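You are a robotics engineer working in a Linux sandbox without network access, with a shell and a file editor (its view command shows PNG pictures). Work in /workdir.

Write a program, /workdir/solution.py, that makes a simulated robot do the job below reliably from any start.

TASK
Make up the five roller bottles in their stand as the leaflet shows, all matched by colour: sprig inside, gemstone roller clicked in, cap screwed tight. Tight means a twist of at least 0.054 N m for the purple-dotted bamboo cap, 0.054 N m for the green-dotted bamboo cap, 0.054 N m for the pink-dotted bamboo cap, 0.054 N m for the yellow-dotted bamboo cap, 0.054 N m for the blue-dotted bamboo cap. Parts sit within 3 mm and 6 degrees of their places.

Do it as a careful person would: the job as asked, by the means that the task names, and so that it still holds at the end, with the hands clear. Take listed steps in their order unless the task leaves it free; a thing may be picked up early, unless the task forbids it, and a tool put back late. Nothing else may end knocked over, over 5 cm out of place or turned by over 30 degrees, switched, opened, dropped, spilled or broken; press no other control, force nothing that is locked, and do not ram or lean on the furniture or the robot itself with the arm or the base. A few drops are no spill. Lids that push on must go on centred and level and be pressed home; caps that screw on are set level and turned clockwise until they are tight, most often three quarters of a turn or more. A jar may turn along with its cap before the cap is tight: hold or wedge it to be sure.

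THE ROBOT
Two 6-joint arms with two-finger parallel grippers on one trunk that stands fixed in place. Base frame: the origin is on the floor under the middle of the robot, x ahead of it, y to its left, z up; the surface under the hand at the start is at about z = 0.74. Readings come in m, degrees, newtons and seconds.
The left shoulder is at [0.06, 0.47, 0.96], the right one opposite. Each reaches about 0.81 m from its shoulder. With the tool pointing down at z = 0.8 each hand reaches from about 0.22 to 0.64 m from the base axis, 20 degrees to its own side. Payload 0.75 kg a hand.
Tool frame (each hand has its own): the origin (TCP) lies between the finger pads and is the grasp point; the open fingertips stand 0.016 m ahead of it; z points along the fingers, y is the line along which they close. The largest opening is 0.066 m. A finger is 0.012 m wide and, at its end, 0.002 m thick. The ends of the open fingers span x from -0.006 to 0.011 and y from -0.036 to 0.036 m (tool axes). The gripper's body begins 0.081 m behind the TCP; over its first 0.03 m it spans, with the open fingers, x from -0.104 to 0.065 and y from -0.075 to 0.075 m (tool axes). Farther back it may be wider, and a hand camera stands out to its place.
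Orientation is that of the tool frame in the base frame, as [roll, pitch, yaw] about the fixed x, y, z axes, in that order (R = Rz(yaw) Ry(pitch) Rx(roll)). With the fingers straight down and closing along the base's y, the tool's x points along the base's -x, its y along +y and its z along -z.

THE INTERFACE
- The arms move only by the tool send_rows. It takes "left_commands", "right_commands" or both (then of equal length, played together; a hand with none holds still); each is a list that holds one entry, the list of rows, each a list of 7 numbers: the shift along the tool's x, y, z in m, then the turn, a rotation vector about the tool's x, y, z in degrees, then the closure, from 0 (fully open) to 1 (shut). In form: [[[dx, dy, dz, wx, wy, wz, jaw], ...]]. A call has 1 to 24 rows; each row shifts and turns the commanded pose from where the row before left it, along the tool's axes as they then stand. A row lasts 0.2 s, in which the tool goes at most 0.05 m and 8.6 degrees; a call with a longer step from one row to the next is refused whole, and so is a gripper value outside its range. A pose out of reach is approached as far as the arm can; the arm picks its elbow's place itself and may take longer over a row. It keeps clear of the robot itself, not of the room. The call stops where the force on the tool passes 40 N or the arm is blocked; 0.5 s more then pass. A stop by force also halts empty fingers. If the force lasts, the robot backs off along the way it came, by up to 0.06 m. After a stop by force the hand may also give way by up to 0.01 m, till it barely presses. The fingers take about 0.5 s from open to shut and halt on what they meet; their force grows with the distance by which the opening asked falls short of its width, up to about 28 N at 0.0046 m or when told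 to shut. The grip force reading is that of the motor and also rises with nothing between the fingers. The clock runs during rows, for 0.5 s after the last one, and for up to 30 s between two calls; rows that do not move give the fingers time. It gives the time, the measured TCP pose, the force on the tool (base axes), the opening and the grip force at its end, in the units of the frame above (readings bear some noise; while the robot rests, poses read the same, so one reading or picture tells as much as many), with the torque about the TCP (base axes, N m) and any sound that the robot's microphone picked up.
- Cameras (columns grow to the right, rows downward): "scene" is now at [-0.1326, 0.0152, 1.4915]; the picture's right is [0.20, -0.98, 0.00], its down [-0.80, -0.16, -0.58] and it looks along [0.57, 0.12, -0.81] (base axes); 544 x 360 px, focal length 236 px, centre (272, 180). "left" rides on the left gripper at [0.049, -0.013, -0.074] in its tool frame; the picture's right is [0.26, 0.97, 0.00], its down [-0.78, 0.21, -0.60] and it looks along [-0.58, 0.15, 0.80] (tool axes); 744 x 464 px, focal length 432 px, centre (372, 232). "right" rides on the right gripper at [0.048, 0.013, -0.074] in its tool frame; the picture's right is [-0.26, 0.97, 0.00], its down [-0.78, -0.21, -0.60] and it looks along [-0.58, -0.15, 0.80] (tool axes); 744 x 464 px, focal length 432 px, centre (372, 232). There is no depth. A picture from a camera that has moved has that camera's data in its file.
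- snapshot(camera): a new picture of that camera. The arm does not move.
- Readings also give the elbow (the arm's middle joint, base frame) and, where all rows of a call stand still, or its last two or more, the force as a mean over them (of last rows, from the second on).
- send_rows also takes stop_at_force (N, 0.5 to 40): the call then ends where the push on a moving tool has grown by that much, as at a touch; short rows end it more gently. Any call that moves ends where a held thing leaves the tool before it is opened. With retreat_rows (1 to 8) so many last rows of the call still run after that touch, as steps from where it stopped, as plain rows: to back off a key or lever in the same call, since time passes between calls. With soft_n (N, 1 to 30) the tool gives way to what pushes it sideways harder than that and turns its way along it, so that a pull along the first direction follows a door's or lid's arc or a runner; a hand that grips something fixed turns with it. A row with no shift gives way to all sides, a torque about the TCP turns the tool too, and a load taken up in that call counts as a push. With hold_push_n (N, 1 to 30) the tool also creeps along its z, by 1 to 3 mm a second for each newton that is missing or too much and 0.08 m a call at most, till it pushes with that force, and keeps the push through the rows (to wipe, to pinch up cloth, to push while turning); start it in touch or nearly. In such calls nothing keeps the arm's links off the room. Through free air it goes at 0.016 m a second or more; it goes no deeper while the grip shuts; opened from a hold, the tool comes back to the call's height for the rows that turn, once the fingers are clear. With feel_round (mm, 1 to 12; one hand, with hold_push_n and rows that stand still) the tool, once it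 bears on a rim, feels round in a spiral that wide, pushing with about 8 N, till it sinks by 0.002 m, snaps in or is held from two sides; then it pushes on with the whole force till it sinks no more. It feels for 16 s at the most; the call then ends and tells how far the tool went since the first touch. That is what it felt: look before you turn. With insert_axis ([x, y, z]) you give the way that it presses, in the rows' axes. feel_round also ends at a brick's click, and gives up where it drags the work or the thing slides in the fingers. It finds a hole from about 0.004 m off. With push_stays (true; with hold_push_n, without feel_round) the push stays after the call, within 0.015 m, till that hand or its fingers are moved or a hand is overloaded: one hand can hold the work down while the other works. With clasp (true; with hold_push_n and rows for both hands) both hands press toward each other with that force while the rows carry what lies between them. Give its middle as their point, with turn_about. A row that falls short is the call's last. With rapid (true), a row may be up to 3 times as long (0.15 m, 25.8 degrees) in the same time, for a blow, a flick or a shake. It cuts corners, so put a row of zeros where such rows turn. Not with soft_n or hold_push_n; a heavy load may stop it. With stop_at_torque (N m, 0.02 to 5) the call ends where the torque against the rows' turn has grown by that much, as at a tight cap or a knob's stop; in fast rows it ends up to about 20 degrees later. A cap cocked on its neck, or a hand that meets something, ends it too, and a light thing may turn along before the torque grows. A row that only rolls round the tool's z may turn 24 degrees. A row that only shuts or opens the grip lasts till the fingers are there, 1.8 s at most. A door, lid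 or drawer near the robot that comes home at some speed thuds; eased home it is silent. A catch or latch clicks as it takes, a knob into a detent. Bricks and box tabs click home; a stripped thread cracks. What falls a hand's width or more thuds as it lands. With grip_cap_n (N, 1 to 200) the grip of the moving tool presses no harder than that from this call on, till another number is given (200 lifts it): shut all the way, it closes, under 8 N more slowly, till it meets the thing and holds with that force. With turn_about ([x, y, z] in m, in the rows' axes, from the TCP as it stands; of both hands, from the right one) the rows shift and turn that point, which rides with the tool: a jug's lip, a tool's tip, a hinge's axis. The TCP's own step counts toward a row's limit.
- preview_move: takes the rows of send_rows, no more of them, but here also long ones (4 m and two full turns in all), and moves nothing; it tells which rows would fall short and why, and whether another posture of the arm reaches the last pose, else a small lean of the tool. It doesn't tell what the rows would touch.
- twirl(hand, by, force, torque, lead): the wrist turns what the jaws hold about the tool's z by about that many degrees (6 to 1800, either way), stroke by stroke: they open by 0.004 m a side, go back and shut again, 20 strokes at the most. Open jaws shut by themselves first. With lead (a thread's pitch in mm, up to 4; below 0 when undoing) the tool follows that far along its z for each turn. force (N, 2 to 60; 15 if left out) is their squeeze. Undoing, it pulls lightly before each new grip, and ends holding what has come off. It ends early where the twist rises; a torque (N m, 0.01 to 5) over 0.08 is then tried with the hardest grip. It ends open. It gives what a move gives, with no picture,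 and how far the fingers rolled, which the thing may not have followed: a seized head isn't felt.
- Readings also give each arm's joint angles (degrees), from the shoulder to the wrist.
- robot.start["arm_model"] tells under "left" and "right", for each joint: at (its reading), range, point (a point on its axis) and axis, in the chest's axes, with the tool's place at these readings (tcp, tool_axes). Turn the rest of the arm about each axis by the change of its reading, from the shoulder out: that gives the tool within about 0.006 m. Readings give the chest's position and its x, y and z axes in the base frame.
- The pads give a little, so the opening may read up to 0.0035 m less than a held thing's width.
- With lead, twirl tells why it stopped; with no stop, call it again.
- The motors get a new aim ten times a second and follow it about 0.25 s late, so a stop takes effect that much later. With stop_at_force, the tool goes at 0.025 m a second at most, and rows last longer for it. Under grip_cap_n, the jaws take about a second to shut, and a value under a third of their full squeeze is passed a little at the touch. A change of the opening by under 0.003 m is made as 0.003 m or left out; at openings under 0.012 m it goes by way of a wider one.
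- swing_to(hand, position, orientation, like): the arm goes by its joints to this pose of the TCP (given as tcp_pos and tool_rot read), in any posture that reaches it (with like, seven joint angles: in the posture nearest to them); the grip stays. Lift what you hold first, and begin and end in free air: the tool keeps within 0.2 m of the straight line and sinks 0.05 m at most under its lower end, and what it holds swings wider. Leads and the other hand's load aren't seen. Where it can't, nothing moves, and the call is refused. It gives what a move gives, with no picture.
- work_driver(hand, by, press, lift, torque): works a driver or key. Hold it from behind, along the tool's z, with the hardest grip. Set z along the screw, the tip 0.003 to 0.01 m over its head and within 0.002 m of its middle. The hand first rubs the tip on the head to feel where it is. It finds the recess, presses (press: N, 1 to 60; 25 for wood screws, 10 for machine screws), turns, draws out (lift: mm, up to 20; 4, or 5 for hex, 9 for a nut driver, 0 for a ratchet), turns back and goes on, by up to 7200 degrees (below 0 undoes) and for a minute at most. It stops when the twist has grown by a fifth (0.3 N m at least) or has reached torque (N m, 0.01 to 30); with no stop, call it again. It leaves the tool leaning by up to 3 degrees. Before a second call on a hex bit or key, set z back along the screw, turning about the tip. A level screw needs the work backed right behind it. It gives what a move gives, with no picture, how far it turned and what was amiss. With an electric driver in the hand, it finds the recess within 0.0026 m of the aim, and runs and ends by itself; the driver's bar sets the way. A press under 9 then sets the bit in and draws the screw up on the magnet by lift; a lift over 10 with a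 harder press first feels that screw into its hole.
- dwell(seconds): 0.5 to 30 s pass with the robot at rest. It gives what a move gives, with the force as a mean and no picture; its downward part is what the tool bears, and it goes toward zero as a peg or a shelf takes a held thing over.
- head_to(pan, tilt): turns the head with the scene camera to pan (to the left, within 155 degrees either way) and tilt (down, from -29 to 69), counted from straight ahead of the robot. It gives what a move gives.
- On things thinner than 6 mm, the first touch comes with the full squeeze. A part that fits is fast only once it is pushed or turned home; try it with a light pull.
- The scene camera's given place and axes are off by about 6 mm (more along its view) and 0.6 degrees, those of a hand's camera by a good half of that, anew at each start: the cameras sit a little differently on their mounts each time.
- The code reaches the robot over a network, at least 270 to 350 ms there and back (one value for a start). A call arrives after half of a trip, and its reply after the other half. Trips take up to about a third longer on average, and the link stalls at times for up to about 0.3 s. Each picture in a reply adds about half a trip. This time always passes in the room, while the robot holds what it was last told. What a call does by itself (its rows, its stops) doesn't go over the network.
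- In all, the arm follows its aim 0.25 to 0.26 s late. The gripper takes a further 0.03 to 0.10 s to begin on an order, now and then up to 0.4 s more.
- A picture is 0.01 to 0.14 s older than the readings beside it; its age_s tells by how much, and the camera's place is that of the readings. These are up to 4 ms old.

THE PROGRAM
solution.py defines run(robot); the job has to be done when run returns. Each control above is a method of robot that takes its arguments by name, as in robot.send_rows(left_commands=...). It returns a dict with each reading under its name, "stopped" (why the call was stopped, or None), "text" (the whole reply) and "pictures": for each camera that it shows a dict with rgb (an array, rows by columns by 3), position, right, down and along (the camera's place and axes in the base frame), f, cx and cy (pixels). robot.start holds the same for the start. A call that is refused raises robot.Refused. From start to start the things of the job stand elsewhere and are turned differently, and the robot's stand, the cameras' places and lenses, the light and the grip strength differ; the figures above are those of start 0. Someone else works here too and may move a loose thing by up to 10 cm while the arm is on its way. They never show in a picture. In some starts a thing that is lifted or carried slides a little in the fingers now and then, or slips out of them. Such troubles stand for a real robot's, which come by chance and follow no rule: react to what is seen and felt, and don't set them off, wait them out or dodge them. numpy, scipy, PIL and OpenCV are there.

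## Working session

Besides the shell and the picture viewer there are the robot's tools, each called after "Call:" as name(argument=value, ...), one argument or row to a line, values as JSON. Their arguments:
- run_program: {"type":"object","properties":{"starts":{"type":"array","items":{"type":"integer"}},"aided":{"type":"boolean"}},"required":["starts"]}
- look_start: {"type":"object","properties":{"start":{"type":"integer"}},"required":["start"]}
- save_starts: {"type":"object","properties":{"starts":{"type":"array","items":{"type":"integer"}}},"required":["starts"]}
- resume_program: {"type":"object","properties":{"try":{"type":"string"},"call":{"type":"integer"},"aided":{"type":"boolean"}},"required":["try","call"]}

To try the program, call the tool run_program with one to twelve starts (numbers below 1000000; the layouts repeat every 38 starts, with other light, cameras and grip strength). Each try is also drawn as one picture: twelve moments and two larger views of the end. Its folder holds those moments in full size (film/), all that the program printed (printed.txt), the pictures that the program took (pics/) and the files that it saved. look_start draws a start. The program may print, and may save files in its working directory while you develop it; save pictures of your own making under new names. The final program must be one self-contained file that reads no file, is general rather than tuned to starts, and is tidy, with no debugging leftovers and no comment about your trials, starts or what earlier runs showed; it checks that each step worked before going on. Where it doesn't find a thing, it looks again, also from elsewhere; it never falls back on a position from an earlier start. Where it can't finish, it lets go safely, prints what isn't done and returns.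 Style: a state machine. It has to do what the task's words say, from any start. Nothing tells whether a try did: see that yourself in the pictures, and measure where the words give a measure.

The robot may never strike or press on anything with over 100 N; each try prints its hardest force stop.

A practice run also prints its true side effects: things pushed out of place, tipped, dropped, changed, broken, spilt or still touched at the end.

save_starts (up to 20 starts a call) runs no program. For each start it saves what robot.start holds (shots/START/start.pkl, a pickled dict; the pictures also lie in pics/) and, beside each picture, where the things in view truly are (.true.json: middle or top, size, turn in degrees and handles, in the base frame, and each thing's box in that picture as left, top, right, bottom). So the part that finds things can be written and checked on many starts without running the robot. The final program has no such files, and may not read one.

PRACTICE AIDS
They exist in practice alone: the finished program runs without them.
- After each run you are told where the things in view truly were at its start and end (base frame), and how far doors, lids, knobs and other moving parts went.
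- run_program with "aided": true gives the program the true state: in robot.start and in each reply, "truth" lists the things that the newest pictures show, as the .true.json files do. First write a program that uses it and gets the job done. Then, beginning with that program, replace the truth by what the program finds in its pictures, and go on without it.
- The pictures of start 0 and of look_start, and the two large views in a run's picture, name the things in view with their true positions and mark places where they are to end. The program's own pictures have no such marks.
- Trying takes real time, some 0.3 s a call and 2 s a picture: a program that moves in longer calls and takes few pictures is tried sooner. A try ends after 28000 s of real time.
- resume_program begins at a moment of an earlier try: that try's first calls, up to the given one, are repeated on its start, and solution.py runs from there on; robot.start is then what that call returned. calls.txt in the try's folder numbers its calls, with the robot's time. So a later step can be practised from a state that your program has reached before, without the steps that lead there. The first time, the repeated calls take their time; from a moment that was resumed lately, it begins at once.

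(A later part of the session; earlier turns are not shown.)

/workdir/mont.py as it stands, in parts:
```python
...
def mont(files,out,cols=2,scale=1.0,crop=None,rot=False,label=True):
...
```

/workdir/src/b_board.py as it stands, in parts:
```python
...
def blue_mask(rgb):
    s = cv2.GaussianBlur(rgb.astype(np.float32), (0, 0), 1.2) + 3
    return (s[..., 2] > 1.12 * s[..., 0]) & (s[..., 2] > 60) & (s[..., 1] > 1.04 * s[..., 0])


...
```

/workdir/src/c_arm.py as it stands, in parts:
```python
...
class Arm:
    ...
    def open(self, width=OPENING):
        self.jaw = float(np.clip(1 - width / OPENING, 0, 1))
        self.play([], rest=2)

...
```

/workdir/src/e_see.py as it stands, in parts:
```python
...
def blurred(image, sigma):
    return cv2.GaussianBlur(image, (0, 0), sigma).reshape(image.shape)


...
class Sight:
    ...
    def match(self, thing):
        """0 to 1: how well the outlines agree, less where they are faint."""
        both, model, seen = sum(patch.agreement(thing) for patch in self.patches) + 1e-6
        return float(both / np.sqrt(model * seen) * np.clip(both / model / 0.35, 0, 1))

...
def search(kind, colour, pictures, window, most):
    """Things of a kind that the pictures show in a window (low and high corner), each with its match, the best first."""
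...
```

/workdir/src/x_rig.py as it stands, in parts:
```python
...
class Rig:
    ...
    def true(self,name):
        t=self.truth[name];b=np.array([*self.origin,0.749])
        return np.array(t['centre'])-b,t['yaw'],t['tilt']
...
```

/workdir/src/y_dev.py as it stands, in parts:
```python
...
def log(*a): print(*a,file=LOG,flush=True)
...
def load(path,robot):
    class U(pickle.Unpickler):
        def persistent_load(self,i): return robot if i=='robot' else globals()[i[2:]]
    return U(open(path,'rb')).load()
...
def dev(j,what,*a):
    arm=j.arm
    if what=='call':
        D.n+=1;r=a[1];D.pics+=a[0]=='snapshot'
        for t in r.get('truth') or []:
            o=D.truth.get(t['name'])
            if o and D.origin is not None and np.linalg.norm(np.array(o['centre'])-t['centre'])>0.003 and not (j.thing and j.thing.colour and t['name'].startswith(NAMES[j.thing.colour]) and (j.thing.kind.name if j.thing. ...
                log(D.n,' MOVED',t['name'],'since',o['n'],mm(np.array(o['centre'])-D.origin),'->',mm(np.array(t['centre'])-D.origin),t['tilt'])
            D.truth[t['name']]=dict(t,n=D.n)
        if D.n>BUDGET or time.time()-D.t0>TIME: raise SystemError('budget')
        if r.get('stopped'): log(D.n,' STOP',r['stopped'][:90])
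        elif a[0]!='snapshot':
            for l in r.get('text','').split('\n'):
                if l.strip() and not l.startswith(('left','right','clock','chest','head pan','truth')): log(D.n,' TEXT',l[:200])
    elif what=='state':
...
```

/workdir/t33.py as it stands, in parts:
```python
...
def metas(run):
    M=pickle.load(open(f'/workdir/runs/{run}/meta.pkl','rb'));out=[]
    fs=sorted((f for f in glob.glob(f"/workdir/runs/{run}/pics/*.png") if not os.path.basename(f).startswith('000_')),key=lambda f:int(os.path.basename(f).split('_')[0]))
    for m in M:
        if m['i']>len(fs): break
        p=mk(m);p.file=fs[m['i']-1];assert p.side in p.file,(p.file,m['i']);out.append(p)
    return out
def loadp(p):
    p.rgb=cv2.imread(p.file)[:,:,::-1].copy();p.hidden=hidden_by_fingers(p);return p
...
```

```bash
cd /workdir && sed -i '/MOVED \(candle\|drip\)/d' runs/031_*/log.txt; sed -i "s/if o and D.origin is not None and/if o and D.origin is not None and not t['name'].startswith(('candle','drip')) and/" src/y_dev.py
for s in 0 2 3 4 5 6 7 9 10; do echo "== $s"; grep -h "MOVED\|TROUBLE\|TEXT\|BUDGET" runs/031_start$s/log.txt | grep -v "heard: snap\|isn't tight" | python -c "
import sys,re,numpy as np
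k=0
for l in sys.stdin:
    m=re.search(r'MOVED.*\[(.*)\] -> \[(.*)\]',l)
    if m and np.linalg.norm(np.array(m[1].split(),float)-np.array(m[2].split(),float))<9: continue
    k+=1
    if k<12: print(l.strip().replace('.0 ',' ').replace('.0]',']')[:150])
"; done
```

```text
== 0
930  TROUBLE it doesn't go in | w 13 [39.2 -86.1 130.6] [ 53.   41.7  68.1 -34.8  72.8 -81.4]
== 2
83  TROUBLE stopped in row 5 (left hand): the held thing left the tool; the commanded pose is now the measured one | w 0 [110.7 264.5 201.2] [  15.9  
766  TROUBLE it doesn't go in | w 12.8 [34.3 -43.8 120.4] [ 68.3  45.   72.6 -60.3  63.5 -69.8]
== 3
981  MOVED lapis roller ball since 951 [42 -91 128] -> [44 -89 97] 0
993  MOVED yellow-dotted bamboo cap since 992 [113 -203 12] -> [85 -193 12] 90
1219  TROUBLE the arm didn't get where it was sent | w 21.9 [-133.5 55.9 173.7] [ 62.4  19.9 107.7  73.9  -5.3 -40.4]
== 4
353  TROUBLE it doesn't go in | w 4.7 [43.3 -42.1 171.7] [47.6 34.9 68.6 -3.2 52.5  1.3]
721  TROUBLE out of reach | w 13 [35.8 -4.8 138.9] [  59.6   50.7   53.4  -30.9   42.3 -137. ]
766  TROUBLE out of reach | w 13 [34.5 -3.4 139.8] [  59.6   50.9   52.5  -29.4   43.  -138.3]
1014  MOVED blue-dotted bamboo cap since 1013 [45 -158 12] -> [45 -157 24] 90
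1016  MOVED blue-dotted bamboo cap since 1015 [46 -157 25] -> [46 -157 105] 90
1017  MOVED blue-dotted bamboo cap since 1016 [46 -157 105] -> [-21 -139 102] 90
1018  MOVED blue-dotted bamboo cap since 1017 [-21 -139 102] -> [-17 -142 39] 90
1020  MOVED blue-dotted bamboo cap since 1019 [-17 -142 39] -> [-23 -138 21] 87
1050  MOVED green-dotted bamboo cap since 1049 [117 -364 3] -> [118 -363 15] 90
1052  MOVED green-dotted bamboo cap since 1051 [118 -363 15] -> [119 -362 43] 90
1053  MOVED green-dotted bamboo cap since 1052 [119 -362 43] -> [39 -280 42] 90
== 5
404  TROUBLE the arm didn't get where it was sent | w 4.4 [-71.4 171.2 161.4] [ 37.3   1.4 132.1 -27.3  -0.5  33.5]
451  TROUBLE it doesn't go in | w 3.2 [37.9 -80.6 159] [ 43.7  41.8  77.  -84.2 -17.3 -97.3]
626  MOVED lapis roller ball since 625 [-166 -111 -1] -> [-164 -111 11] 93
628  MOVED lapis roller ball since 627 [-164 -112 11] -> [-165 -111 37] 93
629  MOVED lapis roller ball since 628 [-165 -111 37] -> [-106 -75 37] 124
632  MOVED lapis roller ball since 631 [-107 -75 31] -> [-105 -72 12] 119
1131  TEXT heard: pop
1583  MOVED blue-dotted bamboo cap since 1290 [-23 -135 12] -> [43 -90 97] 0
== 6
642  TROUBLE the arm didn't get where it was sent | w 13.3 [-102.7 41.3 196.6] [  52.1   22.1   93.6 -126.7  -36.2   57.5]
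685  TROUBLE the arm didn't get where it was sent | w 12.9 [-112 39.8 191.4] [  52.5   22.4   93.4 -128.3  -38.3   58.8]
725  TROUBLE the arm didn't get where it was sent | w 12.5 [-49.6 -6.1 155.6] [ 54.1  20.  109.  -47.8  -0.3  43.5]
1057  MOVED lapis roller ball since 1039 [69 -278 34] -> [71 -279 7] 94
1285  MOVED lapis roller ball since 1071 [46 -95 128] -> [46 -91 97] 0
1504  MOVED green-dotted bamboo cap since 1503 [179 -347 3] -> [182 -347 18] 90
1506  MOVED green-dotted bamboo cap since 1505 [182 -347 18] -> [182 -347 70] 91
1507  MOVED green-dotted bamboo cap since 1506 [182 -347 70] -> [70 -278 72] 90
1508  MOVED green-dotted bamboo cap since 1507 [70 -278 72] -> [69 -283 39] 90
1510  MOVED green-dotted bamboo cap since 1509 [69 -283 38] -> [70 -281 21] 90
1540  MOVED green-dotted bamboo cap since 1539 [70 -280 12] -> [72 -281 23] 90
== 7
932  MOVED yellow-dotted bamboo cap since 931 [117 -229 11] -> [115 -229 20] 91
934  MOVED yellow-dotted bamboo cap since 933 [115 -228 20] -> [116 -227 73] 91
935  MOVED yellow-dotted bamboo cap since 934 [116 -227 73] -> [-110 -69 68] 90
936  MOVED yellow-dotted bamboo cap since 935 [-110 -69 68] -> [-108 -73 39] 90
938  MOVED yellow-dotted bamboo cap since 937 [-108 -73 39] -> [-109 -70 21] 87
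== 9
444  TROUBLE it doesn't go in | w 4.9 [43.5 1.8 167.4] [ 44.   15.4 101.   -1.4  37.9   3.5]
993  TROUBLE it isn't where it was | w 24.1 [-21.8 -153.2 58.2] [ 68.6  38.2  96.9 -81.3  22.8 108.9]
1105  MOVED green-dotted bamboo cap since 1104 [99 -344 6] -> [99 -343 16] 179
1107  MOVED green-dotted bamboo cap since 1106 [99 -343 16] -> [96 -344 74] 178
1108  MOVED green-dotted bamboo cap since 1107 [96 -344 74] -> [13 -293 73] 98
1109  MOVED green-dotted bamboo cap since 1108 [13 -293 73] -> [-17 -280 73] 91
1110  MOVED green-dotted bamboo cap since 1109 [-17 -280 73] -> [-20 -281 38] 90
1112  MOVED green-dotted bamboo cap since 1111 [-19 -280 37] -> [-19 -280 21] 90
1171  MOVED blue-dotted bamboo cap since 1156 [7 -213 34] -> [11 -210 12] 90
== 10
587  MOVED lapis roller ball since 586 [78 -359 -1] -> [80 -358 11] 95
589  MOVED lapis roller ball since 588 [80 -358 12] -> [80 -358 41] 95
590  MOVED lapis roller ball since 589 [80 -358 41] -> [43 -285 37] 96
594  MOVED lapis roller ball since 593 [42 -282 36] -> [39 -280 16] 99
901  TROUBLE it isn't where it was | w 23.9 [-137.8 5.8 51.9] [ 56.4  31.9 121.7   8.4 -28.3  -4.5]
1081  MOVED yellow-dotted bamboo cap since 1080 [129 -182 11] -> [130 -181 27] 91
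1083  MOVED yellow-dotted bamboo cap since 1082 [131 -181 28] -> [129 -180 66] 91
1084  MOVED yellow-dotted bamboo cap since 1083 [129 -180 66] -> [39 -209 69] 90
1085  MOVED yellow-dotted bamboo cap since 1084 [39 -209 69] -> [41 -212 40] 90
1087  MOVED yellow-dotted bamboo cap since 1086 [40 -212 39] -> [40 -208 20] 89
1824  TROUBLE the arm didn't get where it was sent | w 22 [-95 -19.8 140.7] [ 45.2  25.2 104.4 -94.7 -22.4  -7.5]
```

```bash
cd /workdir && sed -i '/MOVED.*\(dotted\|ball\)/d' runs/031_*/log.txt; sed -n '24,75p' runs/031_start2/log.txt | cut -c1-190; echo; head -50 runs/031_start8/log.txt | cut -c1-150 | grep -v "seen.*\(roller\|cap\)"
```

```text
65   seen a cap [61.4 -220.9 11.5] [4.  9.2 0. ] m 0.69  err [0.4 0.1 -0.5] tilt 90 (old) yellow
65   seen a cap [-77.7 285.5 29.5] [ 0.9 10.   0. ] m 0.00  err [-138.7 463.5 18.5] tilt 90 purple
65 LOCATE blue bottle t=173
69   seen blue bottle [110.4 262.2 44.0] [ 0.  0. 10.] m 0.69  err [0.4 0.2 -0.0] tilt 0
69 PLAN blue bottle t=187
  plan ('0.1', 'l25/0-142 q3=75 q5=79', 'open 33.0', 'l25/0-55 q3=55 q5=47', '[45.1 -91.7 50.0]', True)
69 PICK blue bottle t=187
72   seen blue bottle [109.9 261.9 44.0] [ 0.  0. 10.] m 0.72  err [-0.1 -0.1 -0.0] tilt 0
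72   seen blue bottle [110.0 261.9 44.0] [ 0.  0. 10.] m 0.69  err [0.0 -0.1 -0.0] tilt 0
79   grip w 22.3 f 22.7 miss [0.1 0.7 -0.1]
80   lifted m 0.67 foot moved [0.2 -0.5 -0.5] turn 0.9 prior  err [-1.4 0.8 0.0] tilt 1 w 22.3
82   lifted m 0.68 foot moved [-0.1 -0.6 -0.7] turn 0.9 prior  err [-1.2 0.8 0.3] tilt 1 w 22.3
82 INSERT blue bottle t=205
83  STOP stopped in row 5 (left hand): the held thing left the tool; the commanded pose is now the 
83  TROUBLE stopped in row 5 (left hand): the held thing left the tool; the commanded pose is now the measured one | w 0.0 [110.7 264.5 201.2] [  15.9   34.6   64.1   13.9   99.7 -127.2]
83 RECOVER blue bottle t=208
86 SURVEY blue bottle t=213
146   seen purple bottle [-30.6 252.4 44.0] [ 0.  0. 10.] m 0.69  err [0.4 0.4 -0.0] tilt 0
146   seen green bottle [100.9 381.0 2.5] [-0.3 10.   0. ] m 0.60  err [0.9 2.0 -0.5] tilt 90
146   seen pink bottle [100.9 102.1 44.0] [ 0.  0. 10.] m 0.68  err [0.9 0.1 -0.0] tilt 0
146   seen yellow bottle [38.0 208.6 44.0] [ 0.  0. 10.] m 0.57  err [1.0 -0.4 -0.0] tilt 0
146   seen blue bottle [106.8 266.7 44.0] [ 0.  0. 10.] m 0.66  err [-0.2 0.7 -0.0] tilt 0
146   seen purple sprig [-74.7 244.5 31.0] [ 0.  0. 10.] m 0.65  err [0.3 0.5 -0.0] tilt 0
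146   seen green sprig [-73.5 136.5 31.0] [ 0.  0. 10.] m 0.50  err [1.5 0.5 -0.0] tilt 0
146   seen pink sprig [-74.6 208.4 31.0] [ 0.  0. 10.] m 0.72  err [0.4 0.4 -0.0] tilt 0
146   seen yellow sprig [-73.8 280.0 31.0] [ 0.  0. 10.] m 0.56  err [1.2 0.0 -0.0] tilt 0
146   seen blue sprig [-73.9 171.7 31.0] [ 0.  0. 10.] m 0.44  err [1.1 -0.3 -0.0] tilt 0
146   seen blue roller [-16.1 -144.7 7.2] [-2.  -9.8 -0.7] m 0.85  err [-0.1 0.3 0.2] tilt 94 (old)
146   seen green roller [124.2 -247.9 7.2] [ 0.2 10.  -0.7] m 0.76  err [0.2 1.1 0.2] tilt 94
146   seen yellow roller [2.8 -305.5 7.2] [-9.5  3.  -0.7] m 0.75  err [-0.2 0.5 0.2] tilt 94 (old)
146   seen a roller [157.3 -140.6 -1.8] [ 8.6  5.  -0.7] m 0.75  err [1.3 0.4 0.2] tilt 94 rose q
146   seen purple roller [-83.9 99.9 7.2] [-6.5  7.6 -0.7] m 0.70  err [0.1 0.9 0.2] tilt 94
146   seen a roller [198.6 -180.2 -1.8] [ 1.7 -9.8 -0.7] m 0.40  err [42.6 -39.2 0.2] tilt 94 rose q
146   seen a cap [60.8 -177.8 11.5] [ 9.6 -2.9  0. ] m 0.77  err [-0.2 0.2 0.5] tilt 90 purple
146   seen green cap [126.2 -316.6 11.5] [4.8 8.8 0. ] m 0.75  err [0.2 0.4 0.5] tilt 88
146   seen pink cap [20.1 -249.7 15.0] [ 0.  0. 10.] m 0.73  err [0.1 0.3 -0.0] tilt 0
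146   seen a cap [61.3 -221.2 11.5] [4.  9.1 0. ] m 0.72  err [0.3 -0.2 -0.5] tilt 90 (old) yellow
146   seen blue cap [-2.1 -198.4 11.5] [-0.3 10.   0. ] m 0.69  err [-0.1 0.6 -0.5] tilt 90 (old)
146   seen a cap [104.9 357.1 2.5] [-0.3 10.   0. ] m 0.00  err [43.9 535.1 -8.5] tilt 90 purple
146 LOCATE yellow bottle t=347
150   seen yellow bottle [37.9 209.5 44.0] [ 0.  0. 10.] m 0.56  err [0.9 0.5 -0.0] tilt 0
150 PLAN yellow bottle t=358
  plan ('0.0', 'l25/0-153 q3=88 q5=73', 'open 33.0', 'l25/0-65 q3=70 q5=41', '[45.1 -45.7 50.0]', True)
150 PICK yellow bottle t=359
155   seen yellow bottle [36.4 208.6 44.0] [ 0.  0. 10.] m 0.62  err [-0.6 -0.4 -0.0] tilt 0
155   seen yellow bottle [36.7 208.7 44.0] [ 0.  0. 10.] m 0.54  err [-0.3 -0.3 -0.0] tilt 0
160   grip w 22.3 f 23.0 miss [-0.3 -0.1 -0.1]
161   lifted m 0.57 foot moved [-2.2 -2.5 -1.6] turn -1.0 prior  err [-1.1 0.3 -0.1] tilt 1 w 22.3
163   lifted m 0.59 foot moved [-2.4 -2.6 -1.5] turn -0.9 prior  err [-1.5 1.0 -0.3] tilt 1 w 22.3
163 INSERT yellow bottle t=379
167   held m 0.52 foot moved [4.2 -5.9 -2.4] turn -4.5  err [2.4 -4.2 -2.5] tilt 9 prior  err [-0.3 -1.4 -0.5] tilt 9
  entry tilt 9 q3 50 seat err [0.1 0.3]

0 CALIBRATE None t=0
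 board [478.0 30.0 749.0] 0.73
4 SURVEY None t=3
34  TROUBLE too little of the board's grid showed | w 66.0 [-147.0 158.5 149.3] [ 43.1   0.5 126.7  16.9  32.7  74.1]
34 RECOVER None t=61
37 SURVEY None t=63
97   seen purple bottle [67.3 295.4 44.0] [ 0.  0. 10.] m 0.17  err [40.3 0.4 -0.0] tilt 0
97   seen green bottle [120.2 303.9 44.0] [ 0.  0. 10.] m 0.00  err [43.2 -0.1 -0.0] tilt 0
97   seen pink bottle [115.2 149.7 44.0] [ 0.  0. 10.] m 0.24  err [30.2 -15.3 -0.0] tilt 0
97   seen yellow bottle [-33.3 156.7 44.0] [ 0.  0. 10.] m 0.00  err [-1.3 -0.3 -0.0] tilt 0
97   seen blue bottle [12.3 -103.0 44.0] [ 0.  0. 10.] m 0.00  err [-118.7 -303.0 -0.0] tilt 0
97   seen purple sprig [218.6 -55.8 31.0] [ 0.  0. 10.] m 0.00  err [293.6 -299.8 -0.0] tilt 0
97   seen green sprig [217.9 -82.9 31.0] [ 0.  0. 10.] m 0.00  err [292.9 -218.9 -0.0] tilt 0
97   seen pink sprig [-17.8 219.4 31.0] [ 0.  0. 10.] m 0.39  err [57.2 11.4 -0.0] tilt 0
97   seen yellow sprig [221.0 -133.7 31.0] [ 0.  0. 10.] m 0.25  err [296.0 -413.7 -0.0] tilt 0
97   seen blue sprig [221.9 -160.3 31.0] [ 0.  0. 10.] m 0.29  err [296.9 -332.3 -0.0] tilt 0
97 SURVEY None t=191
157   seen purple bottle [62.5 293.9 44.0] [ 0.  0. 10.] m 0.00  err [35.5 -1.1 -0.0] tilt 0
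157   seen green bottle [115.6 304.3 44.0] [ 0.  0. 10.] m 0.38  err [38.6 0.3 -0.0] tilt 0
157   seen pink bottle [125.2 157.0 44.0] [ 0.  0. 10.] m 0.29  err [40.2 -8.0 -0.0] tilt 0
157   seen yellow bottle [216.5 -145.5 35.0] [ 0.  0. 10.] m 0.00  err [248.5 -302.5 -9.0] tilt 0
157   seen blue bottle [161.6 196.1 35.0] [ 0.  0. 10.] m 0.67  err [30.6 -3.9 -9.0] tilt 0
157   seen purple sprig [217.4 -58.5 31.0] [ 0.  0. 10.] m 0.00  err [292.4 -302.5 -0.0] tilt 0
157   seen green sprig [216.6 -84.2 31.0] [ 0.  0. 10.] m 0.00  err [291.6 -220.2 -0.0] tilt 0
157   seen pink sprig [218.7 -109.7 31.0] [ 0.  0. 10.] m 0.00  err [293.7 -317.7 -0.0] tilt 0
157   seen yellow sprig [221.0 -134.1 31.0] [ 0.  0. 10.] m 0.19  err [296.0 -414.1 -0.0] tilt 0
157   seen blue sprig [221.6 -160.7 31.0] [ 0.  0. 10.] m 0.26  err [296.6 -332.7 -0.0] tilt 0
```

```bash
cd /workdir && python - <<'E'
from t33 import *
ps=metas('031_start8')[:24]
ims=[]
for p in ps[:12]:
    loadp(p);im=p.rgb[:,:,::-1].copy();b=blue_mask(p.rgb)
    cs,_=cv2.findContours(b.astype(np.uint8),cv2.RETR_LIST,cv2.CHAIN_APPROX_NONE);cv2.drawContours(im,cs,-1,(0,0,255),2);ims.append(im)
mont(ims,'v/a.png',4,0.45)
E
```

```text
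(no output)
```

View /workdir/v/a.png

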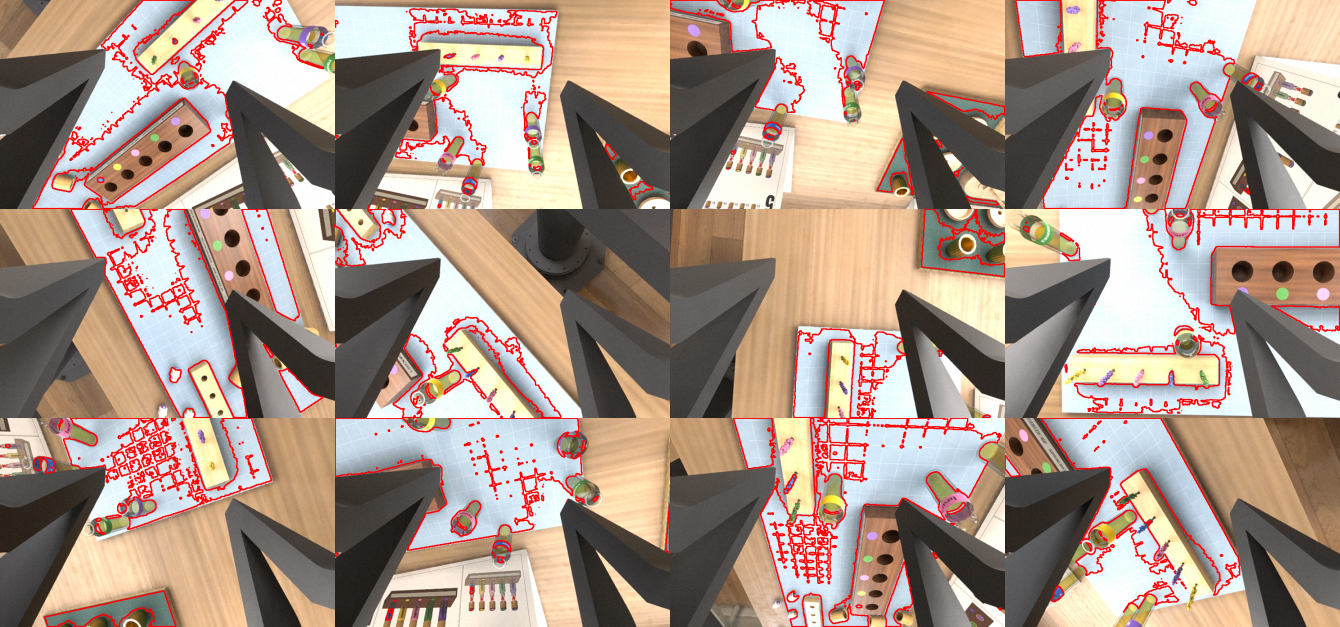

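```bash
cd /workdir && python - <<'E'
from t33 import *
ps=metas('031_start8')[:12]
for i,pts in ((1,[(250,300),(420,280),(600,400),(100,420)]),(7,[(300,150),(350,200),(20,100),(700,440)]),(9,[(200,200),(480,60),(300,420),(420,300)]),(2,[(300,100),(60,420),(420,300)])):
    p=loadp(ps[i]);b=blurred(p.rgb,3);print(i,[b[v,u].tolist() for u,v in pts])
rows=[]
for n in range(38):
    s=pickle.load(open(f'shots/{n}/start.pkl','rb'))
    t=[x for side in ('scene','left','right') for x in json.load(open(glob.glob(f'shots/{n}/pics/*{side}.true.json')[0]))] if 0 else None
    out=[]
    for side in ('left','right','scene'):
        rgb=s['pictures'][side]['rgb'];b=blurred(rgb,1.5).reshape(-1,3).astype(float)
        m=(b[:,2]>b[:,0]*1.05)&(b[:,2]>70)&(b[:,1]>b[:,0]*1.02)
        if m.sum()>3000: out.append('%s %s p95 %s'%(side[0],np.median(b[m],0).astype(int),np.percentile(b[m],95,axis=0).astype(int)))
    print(n,*out)
E
```

```text
1 [[212, 231, 246], [213, 229, 237], [51, 47, 41], [173, 162, 153]]
7 [[248, 254, 254], [244, 254, 254], [253, 225, 175], [247, 254, 254]]
9 [[85, 80, 77], [184, 204, 219], [164, 133, 100], [210, 198, 185]]
2 [[239, 254, 254], [67, 65, 63], [254, 248, 204]]
0 l [132 161 180] p95 [154 186 204] r [133 150 163] p95 [163 186 204] s [85 91 96] p95 [161 188 212]
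1 l [131 149 167] p95 [150 171 191] r [117 130 141] p95 [132 147 160] s [88 92 98] p95 [154 173 192]
2 l [124 150 174] p95 [147 176 205] r [127 149 172] p95 [148 171 198] s [116 129 143] p95 [158 174 200]
3 l [133 151 168] p95 [142 162 181] r [115 134 149] p95 [128 148 164] s [88 93 99] p95 [145 168 187]
4 l [139 154 164] p95 [184 203 217] r [137 149 155] p95 [155 170 178] s [110 117 124] p95 [191 205 215]
5 l [137 160 189] p95 [153 178 211] r [129 150 178] p95 [150 173 208] s [124 136 149] p95 [197 205 219]
6 l [156 181 202] p95 [175 204 228] r [137 165 184] p95 [160 190 212] s [119 139 146] p95 [184 201 206]
7 l [168 195 217] p95 [192 222 242] r [156 183 211] p95 [189 224 253] s [79 83 87] p95 [172 197 217]
8 l [213 231 246] p95 [235 253 254] r [182 211 237] p95 [210 243 255] s [102 110 114] p95 [190 214 235]
9 l [132 151 166] p95 [152 174 192] r [108 121 134] p95 [121 136 149] s [139 153 166] p95 [159 179 196]
10 l [140 164 181] p95 [160 188 207] r [114 132 148] p95 [126 147 163] s [103 110 113] p95 [165 193 212]
11 l [134 157 173] p95 [156 183 201] r [126 141 153] p95 [138 155 166] s [117 130 137] p95 [157 174 186]
12 l [149 167 180] p95 [177 199 212] r [146 178 196] p95 [167 204 224] s [166 182 192] p95 [189 209 220]
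13 l [193 216 233] p95 [217 235 244] r [185 219 239] p95 [209 243 255] s [80 86 86] p95 [180 207 219]
14 l [134 155 173] p95 [148 172 190] r [126 154 177] p95 [187 197 200] s [74 78 84] p95 [196 212 228]
15 l [171 186 186] p95 [192 208 205] r [155 179 199] p95 [183 213 235] s [133 139 149] p95 [226 244 254]
16 l [166 187 201] p95 [200 221 234] r [150 169 181] p95 [176 201 212] s [116 124 129] p95 [214 229 237]
17 l [141 167 191] p95 [166 194 221] r [123 149 170] p95 [140 167 190] s [111 130 141] p95 [147 164 185]
18 l [147 175 198] p95 [175 207 234] r [133 160 189] p95 [147 176 207] s [81 88 93] p95 [153 172 190]
19 l [121 142 162] p95 [140 163 184] r [143 167 185] p95 [166 193 214] s [ 94 101 110] p95 [160 179 200]
20 l [114 138 155] p95 [145 171 190] r [123 142 150] p95 [160 188 204] s [84 90 93] p95 [150 171 185]
21 l [156 181 207] p95 [175 202 229] r [159 184 211] p95 [197 226 254] s [86 91 95] p95 [187 210 231]
22 l [208 233 244] p95 [229 250 254] r [160 178 186] p95 [216 238 245] s [177 198 205] p95 [222 243 251]
23 l [170 196 215] p95 [196 223 235] r [159 189 213] p95 [174 204 225] s [ 95 105 105] p95 [180 200 213]
24 l [120 140 159] p95 [136 158 180] r [153 177 196] p95 [180 206 230] s [76 79 84] p95 [170 194 218]
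25 l [163 197 228] p95 [178 216 247] r [152 168 189] p95 [176 195 219] s [78 82 87] p95 [162 186 210]
26 l [136 151 154] p95 [163 181 186] r [142 157 162] p95 [168 188 197] s [109 117 119] p95 [168 189 199]
27 l [145 164 173] p95 [173 194 204] r [154 169 175] p95 [184 207 219] s [84 93 94] p95 [186 214 229]
28 l [134 156 179] p95 [153 179 207] r [128 147 167] p95 [144 164 185] s [135 151 161] p95 [181 190 197]
29 l [173 201 224] p95 [208 234 250] r [152 172 189] p95 [170 193 209] s [ 90  96 100] p95 [196 224 241]
30 l [186 217 234] p95 [220 250 255] r [138 160 181] p95 [187 220 248] s [180 198 203] p95 [215 232 233]
31 l [146 171 197] p95 [184 217 247] r [147 167 187] p95 [175 203 225] s [ 94  99 102] p95 [194 218 231]
32 l [115 128 136] p95 [146 157 170] r [108 125 137] p95 [137 160 176] s [85 88 92] p95 [133 149 163]
33 l [140 156 165] p95 [174 194 205] r [160 181 195] p95 [182 208 224] s [125 140 148] p95 [145 164 175]
34 l [125 137 148] p95 [152 165 178] r [137 156 172] p95 [166 190 212] s [ 91  96 103] p95 [179 198 218]
35 l [128 148 168] p95 [147 169 191] r [137 159 179] p95 [155 177 199] s [110 119 128] p95 [159 181 202]
36 l [ 81 104 111] p95 [169 213 246] r [143 175 203] p95 [175 211 236] s [87 92 98] p95 [186 212 231]
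37 l [164 186 208] p95 [199 222 241] r [154 174 188] p95 [183 208 222] s [136 144 154] p95 [178 194 206]
```

```bash
cd /workdir && cat > sh.py <<'E'
import sys,re
run,a,b=sys.argv[1],int(sys.argv[2]),int(sys.argv[3]);w=int(sys.argv[4]) if len(sys.argv)>4 else 200
n=0
for l in open(f'runs/{run}/log.txt'):
    m=re.match(r'(\d+) ',l)
    if m: n=int(m[1])
    if a<=n<=b and 'MOVED' not in l: print(re.sub(' +',' ',l.rstrip())[:w])
E
python sh.py 031_start0 770 1010 170 | grep -v "seen\|press " ; echo; python sh.py 031_start2 590 770 170 | grep -v "seen\|press "| tail -16
```

```text
779 lowered [0.0 0.0] z 88.2 0.8/13.2/1 1.3/7.3/1 1.7/1.7/1 0.8/1.2/1 1.0/1.2/1 0.7/0.1/0 0.9/-0.0/1 1.1/-1.7/1 1.0/-3.4/3 1.5/-5.2/3 1.4/-5.8/9
779 PRESS purple roller t=1303
784 TEXT heard: snap
788 VERIFY purple roller t=1323
793 stand [39.7 -0.1] 0.2 2 ('[40.0 0.0 14.0]', 0.0)
793 LOCATE blue roller t=1330
796 PLAN blue roller t=1333
 plan ('5.6', 'r75/1+0 q3=91 q5=46', 'open 19.2', 'r75/1+0 q3=75 q5=58', '[-50.0 -35.0 7.2]', False)
796 PICK blue roller t=1333
807 grip w 13.3 f 28.2 miss [-0.3 -0.7 0.3]
808 lifted m 0.70 foot moved [0.5 -0.4 -0.9] turn 0.9 prior err [-0.8 0.7 0.5] tilt 94 w 13.3
810 lifted m 0.64 foot moved [0.4 -0.4 -0.9] turn 1.0 prior err [-0.7 1.4 -0.1] tilt 94 w 13.3
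810 SET_DOWN blue roller t=1345
815 held m 0.64 foot moved [-0.4 0.4 -0.1] turn -1.6 err [0.6 0.1 -0.1] tilt 94 prior err [1.0 -0.3 0.3] tilt 94
826 LOCATE blue roller t=1363
829 PLAN blue roller t=1366
 plan ('0.3', 'r38/1+0 q3=73 q5=73', 'open 23.6', 'r38/1-31 q3=70 q5=70', '[45.0 -92.1 97.0]', True)
829 PICK blue roller t=1366
840 grip w 13.0 f 28.1 miss [-0.1 -0.4 -0.6]
841 lifted m 0.56 foot moved [-4.4 1.8 11.8] turn -39.5 prior err [-0.9 0.1 0.8] tilt 94 w 13.0
843 lifted m 0.59 foot moved [-0.3 -0.2 0.7] turn -4.7 prior err [-0.9 0.4 0.2] tilt 94 w 12.9
843 INSERT blue roller t=1381
847 held m 0.59 foot moved [0.8 -0.6 0.1] turn 2.4 err [-0.1 -0.2 0.6] tilt 2 prior err [-0.6 0.2 0.6] tilt 2
 entry tilt 0 q3 68 seat err [-0.0 0.9]
854 lowered [0.0 0.0] z 93.6 2.3/9.0/1 0.7/6.2/0 1.2/2.1/1 0.9/0.8/1 1.2/0.8/2 1.1/0.8/4 1.8/-0.4/10
865 lowered [1.0 0.7] z 94.1 0.9/13.4/-1 0.4/6.7/-0 0.4/4.4/0 0.2/2.9/1 0.6/1.9/1 0.2/1.1/1 0.4/0.3/1 1.4/0.3/2 1.9/0.3/4 2.4/0.1/11
873 lowered [-1.0 -0.7] z 94.4 0.7/10.5/-1 1.5/4.8/1 0.5/2.9/1 0.0/1.8/1 0.4/0.6/2 0.6/0.6/5 1.1/0.4/10
880 lowered [-0.7 1.0] z 94.4 0.6/10.3/-1 0.6/4.6/0 1.3/3.4/0 0.4/2.2/-1 0.6/0.6/3 0.4/0.4/8
888 lowered [0.7 -1.0] z 93.2 0.6/12.3/-1 0.5/5.5/0 0.4/2.0/0 0.3/0.8/-1 1.0/0.3/1 1.3/-0.4/4 1.5/-0.8/9
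900 lowered [0.7 2.3] z 94.6 1.2/14.2/0 0.8/7.9/0 1.4/3.6/0 0.7/2.5/0 0.7/2.4/0 0.5/2.6/-0 0.7/2.0/1 1.0/1.8/-0 0.5/0.9/-0 0.5/0.7/4 0.0/0.6/6
909 lowered [-0.7 -2.3] z 94.6 0.8/12.5/-1 0.3/5.7/0 0.3/3.8/-0 0.5/2.1/1 0.7/2.1/1 0.4/1.2/2 0.9/0.8/4 0.7/0.6/12
920 lowered [-2.3 0.7] z 95.3 1.0/13.1/-0 0.8/6.0/-0 1.5/3.5/0 0.4/2.9/0 0.5/2.9/0 0.8/1.9/1 0.9/0.7/2 0.6/0.7/2 0.4/0.9/3 2.8/1.3/8
929 lowered [2.3 -0.7] z 93.2 1.3/11.7/-1 1.2/3.3/-1 0.7/3.2/2 0.3/1.5/0 0.3/1.4/0 0.1/0.4/0 0.3/-0.8/1 1.4/-0.8/6
930 TROUBLE it doesn't go in | w 13.0 [39.2 -86.1 130.6] [ 53. 41.7 68.1 -34.8 72.8 -81.4]
930 RECOVER blue roller t=1485
930 SET_DOWN blue roller t=1485
935 held m 0.69 foot moved [-1.1 -0.2 3.6] turn -15.8 err [-1.2 0.2 0.0] tilt 110 prior err [-0.7 0.7 -0.5] tilt 110
947 LOCATE blue roller t=1504
955 PLAN blue roller t=1514
 plan ('0.3', 'r38/1+0 q3=78 q5=69', 'open 23.6', 'r38/1-31 q3=70 q5=70', '[45.0 -92.1 97.0]', True)
955 PICK blue roller t=1514
965 grip w 13.0 f 28.5 miss [0.3 1.6 -0.4]
966 lifted m 0.64 foot moved [-3.4 0.7 11.1] turn -34.4 prior err [-0.2 0.8 0.5] tilt 94 w 13.0
968 lifted m 0.49 foot moved [-0.3 -0.5 0.5] turn -3.0 prior err [-0.4 -0.1 -0.0] tilt 94 w 12.9
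968 INSERT blue roller t=1528
972 held m 0.67 foot moved [-0.4 0.4 0.0] turn -2.4 err [0.3 0.6 0.6] tilt 1 prior err [0.3 0.4 0.6] tilt 1
 entry tilt 0 q3 69 seat err [-1.0 -0.1]
986 lowered [0.0 0.0] z 87.1 1.1/8.6/2 2.2/1.7/1 0.8/2.2/1 0.6/2.4/1 0.2/2.4/-0 0.3/0.4/1 0.3/-1.0/1 0.1/-1.4/1 0.3/-3.0/1 0.8/-4.7/0 0.6/-6.0/1 1.4/-6.2/2 1.8/-6.3/5 2.8
986 PRESS blue roller t=1557
989 TEXT heard: snap
993 VERIFY blue roller t=1571
996 stand [40.0 0.0] 0.3 3 ('[40.0 0.0 14.0]', 0.0)
996 LOCATE a cap t=1574
1001 LOCATE pink cap t=1580
1004 PLAN pink cap t=1583
 plan ('0.3', 'r38/1+0 q3=132 q5=-43', 'open 33.0', 'r38/1+35 q3=83 q5=26', '[45.0 0.0 102.0]', True)
1004 PICK pink cap t=1583

680 lifted m 0.49 foot moved [-0.1 0.0 1.2] turn -4.1 prior err [-0.6 0.2 -0.2] tilt 93 w 13.1
680 INSERT yellow roller t=1199
686 held m 0.66 foot moved [-3.4 -0.4 -0.7] turn -5.0 err [-2.2 -0.8 4.2] tilt 1 prior err [0.3 -0.3 4.9] tilt 1
 entry tilt 0 q3 70 seat err [0.2 0.4]
693 lowered [0.0 0.0] z 97.6 1.9/12.4/1 2.1/3.5/1 1.6/5.3/1 1.0/3.7/1 0.8/3.6/2 0.7/3.6/3 1.0/3.6/7
700 lowered [1.0 0.7] z 97.2 0.7/11.7/-1 1.0/4.1/1 0.4/3.4/2 0.2/3.4/2 1.6/3.4/3 2.9/3.2/10
707 lowered [-1.0 -0.7] z 91.5 0.8/8.5/-2 1.1/3.4/2 0.2/3.2/3 1.2/3.3/5 0.8/-0.4/2 1.2/-2.5/6
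714 lowered [-0.7 1.0] z 96.8 0.8/12.2/1 0.3/3.9/1 0.4/2.9/2 0.5/2.9/2 0.8/3.0/3 1.6/2.8/9
719 lowered [0.7 -1.0] z 97.1 1.3/12.9/-1 1.0/5.8/0 0.7/3.1/3 1.6/3.1/8
729 lowered [0.7 2.3] z 97.1 1.6/11.4/1 0.9/4.8/0 1.1/3.3/2 0.7/3.5/-1 0.5/4.7/-0 1.2/4.8/0 0.4/3.4/2 0.9/3.4/4 0.3/3.1/8
740 lowered [-0.7 -2.3] z 96.6 1.3/11.5/-2 2.3/3.3/-0 1.4/3.8/1 0.9/3.1/-2 1.0/3.5/-0 1.1/4.1/-1 1.2/4.2/-0 0.8/2.9/-0 0.4/2.6/3 2.1/2.6/8
753 lowered [-2.3 0.7] z 96.5 2.2/10.2/1 2.1/3.6/1 1.3/4.4/1 1.0/4.2/-1 0.7/4.2/-1 0.5/4.2/-1 1.7/4.5/0 1.0/5.0/-0 1.5/3.1/0 0.6/3.3/0 0.3/2.6/3 1.1/2.5/8
765 lowered [2.3 -0.7] z 96.9 0.6/12.0/-3 1.4/4.0/0 0.1/3.2/0 0.8/3.3/1 0.8/3.3/1 0.7/3.3/1 0.6/3.3/0 0.6/3.3/1 0.6/3.2/2 0.7/3.2/3 0.5/2.9/8
766 TROUBLE it doesn't go in | w 12.8 [34.3 -43.8 120.4] [ 68.3 45. 72.6 -60.3 63.5 -69.8]
766 RECOVER yellow roller t=1329
766 SET_DOWN yellow roller t=1329
```

```bash
cd /workdir && cat > t34.py <<'E'
import re,sys,glob,numpy as np
for f in sorted(glob.glob(f'runs/{sys.argv[1]}_*/log.txt')):
    cur=''
    for l in open(f):
        m=re.match(r'\d+ ([A-Z_]+) (.*) t=',l)
        if m: cur=m[1][:3]+' '+m[2]
        m=re.search(r'prior +err \[(.*?)\] tilt (\d+)(.*)',l)
        if m and 'old' not in m[3] and 'start8' not in f:
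            e=np.array(m[1].split(),float)
            if np.linalg.norm(e)>2.6 and np.linalg.norm(e)<60: print(f[9:-8],cur,re.sub(' +',' ',l.rstrip())[:150])
E
python t34.py 031 | head -60
```

```text
start10 SET green cap 1914 held m 0.60 foot moved [0.6 -1.5 0.5] turn 1.4 err [0.0 -0.6 -2.3] tilt 116 prior err [-0.6 0.9 -2.4] tilt 116
start2 INS green bottle 324 lifted m 0.62 foot moved [10.9 0.5 -0.9] turn -5.5 prior err [-0.9 0.5 3.3] tilt 2 w 22.0
start2 INS yellow roller 686 held m 0.66 foot moved [-3.4 -0.4 -0.7] turn -5.0 err [-2.2 -0.8 4.2] tilt 1 prior err [0.3 -0.3 4.9] tilt 1
start2 SET yellow roller 771 held m 0.42 foot moved [-0.8 -0.9 -4.0] turn 11.3 err [-5.4 2.0 2.1] tilt 74 prior err [-4.7 2.9 3.9] tilt 74
start2 INS yellow roller 820 held m 0.64 foot moved [-2.8 0.7 -0.6] turn -4.2 err [-1.2 0.3 2.3] tilt 1 prior err [0.8 -0.2 2.9] tilt 1
start2 INS pink roller 928 held m 0.58 foot moved [1.1 0.7 -0.0] turn 7.8 err [0.7 -0.3 4.5] tilt 1 prior err [0.2 0.4 4.6] tilt 1
start2 INS green roller 1117 held m 0.68 foot moved [-1.0 -0.9 -0.1] turn -1.8 err [-0.5 0.2 2.4] tilt 1 prior err [0.2 0.9 2.5] tilt 1
start3 INS green sprig 444 lifted m 0.52 foot moved [-1.8 -1.0 -1.9] turn 0.3 prior err [2.1 1.2 -1.8] tilt 4 w 5.5
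start4 INS purple bottle 278 lifted m 0.63 foot moved [-0.7 0.9 -0.6] turn 0.4 prior err [2.3 -0.9 0.9] tilt 2 w 22.1
start4 INS yellow sprig 349 held m 0.67 foot moved [-2.0 1.6 1.6] turn 5.0 err [1.7 -1.6 0.1] tilt 2 prior err [1.8 -1.3 -1.4] tilt 2
start4 PIC pink sprig 426 lifted m 0.71 foot moved [3.6 2.1 1.8] turn 7.2 prior err [-2.5 -1.5 0.2] tilt 1 w 4.7
start4 INS pink sprig 442 lifted m 0.64 foot moved [-4.6 3.5 0.0] turn 7.2 prior err [2.0 -1.8 0.3] tilt 1 w 4.7
start4 INS green sprig 482 lifted m 0.59 foot moved [-2.5 1.6 1.2] turn 5.1 prior err [2.3 -1.2 1.0] tilt 1 w 5.7
start5 PIC a roller 625 lifted m 0.51 foot moved [-0.2 0.7 1.2] turn -1.6 prior err [-3.6 -6.2 0.2] tilt 92 lapis w 13.2
start5 PIC a roller 627 lifted m 0.45 foot moved [-2.9 2.1 1.9] turn -3.9 prior err [-3.8 -5.3 0.1] tilt 93 lapis w 13.2
start5 SET a roller 631 held m 0.35 foot moved [-2.7 -2.9 -1.0] turn 4.7 err [-5.6 2.7 3.5] tilt 124 lapis prior err [-2.8 5.6 3.5] tilt 124 lapis
start6 PIC purple bottle 272 lifted m 0.59 foot moved [0.7 -0.8 -0.7] turn -1.1 prior err [-1.9 -1.6 0.8] tilt 2 w 21.8
start6 INS purple bottle 275 held m 0.60 foot moved [-0.0 0.6 -1.1] turn -0.4 err [2.1 -0.6 -0.4] tilt 9 prior err [2.3 -1.4 0.7] tilt 9
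start6 INS purple bottle 294 lifted m 0.55 foot moved [0.2 -0.3 -1.1] turn -1.3 prior err [2.4 -1.3 1.0] tilt 3 w 21.8
start6 INS pink sprig 322 held m 0.71 foot moved [-2.3 2.1 1.1] turn 5.1 err [1.7 -1.5 1.5] tilt 1 prior err [2.3 -1.5 0.5] tilt 1
start6 PIC yellow sprig 401 lifted m 0.30 foot moved [2.5 2.4 0.0] turn 4.2 prior err [-2.4 -0.9 0.9] tilt 0 w 4.3
start6 INS yellow sprig 424 lifted m 0.23 foot moved [-0.1 1.3 -0.4] turn 1.1 prior err [2.5 -1.9 1.0] tilt 1 w 4.3
start6 SET pink roller 727 held m 0.55 foot moved [-1.6 1.0 2.8] turn -6.1 err [-4.3 -3.8 2.0] tilt 91 prior err [-2.8 -5.0 0.4] tilt 91
start9 PIC pink sprig 474 lifted m 0.74 foot moved [-7.5 -4.4 1.9] turn -9.9 prior err [2.6 1.3 -0.4] tilt 3 w 4.9
start9 PIC purple cap 1776 lifted m 0.62 foot moved [-0.0 0.2 2.1] turn -5.1 prior err [1.3 -1.3 2.2] tilt 88 w 21.7
start9 INS purple cap 1780 held m 0.93 foot moved [-2.5 -0.9 0.3] turn 4.0 err [-0.0 -0.3 -2.2] tilt 4 prior err [1.5 0.1 -2.4] tilt 4
```

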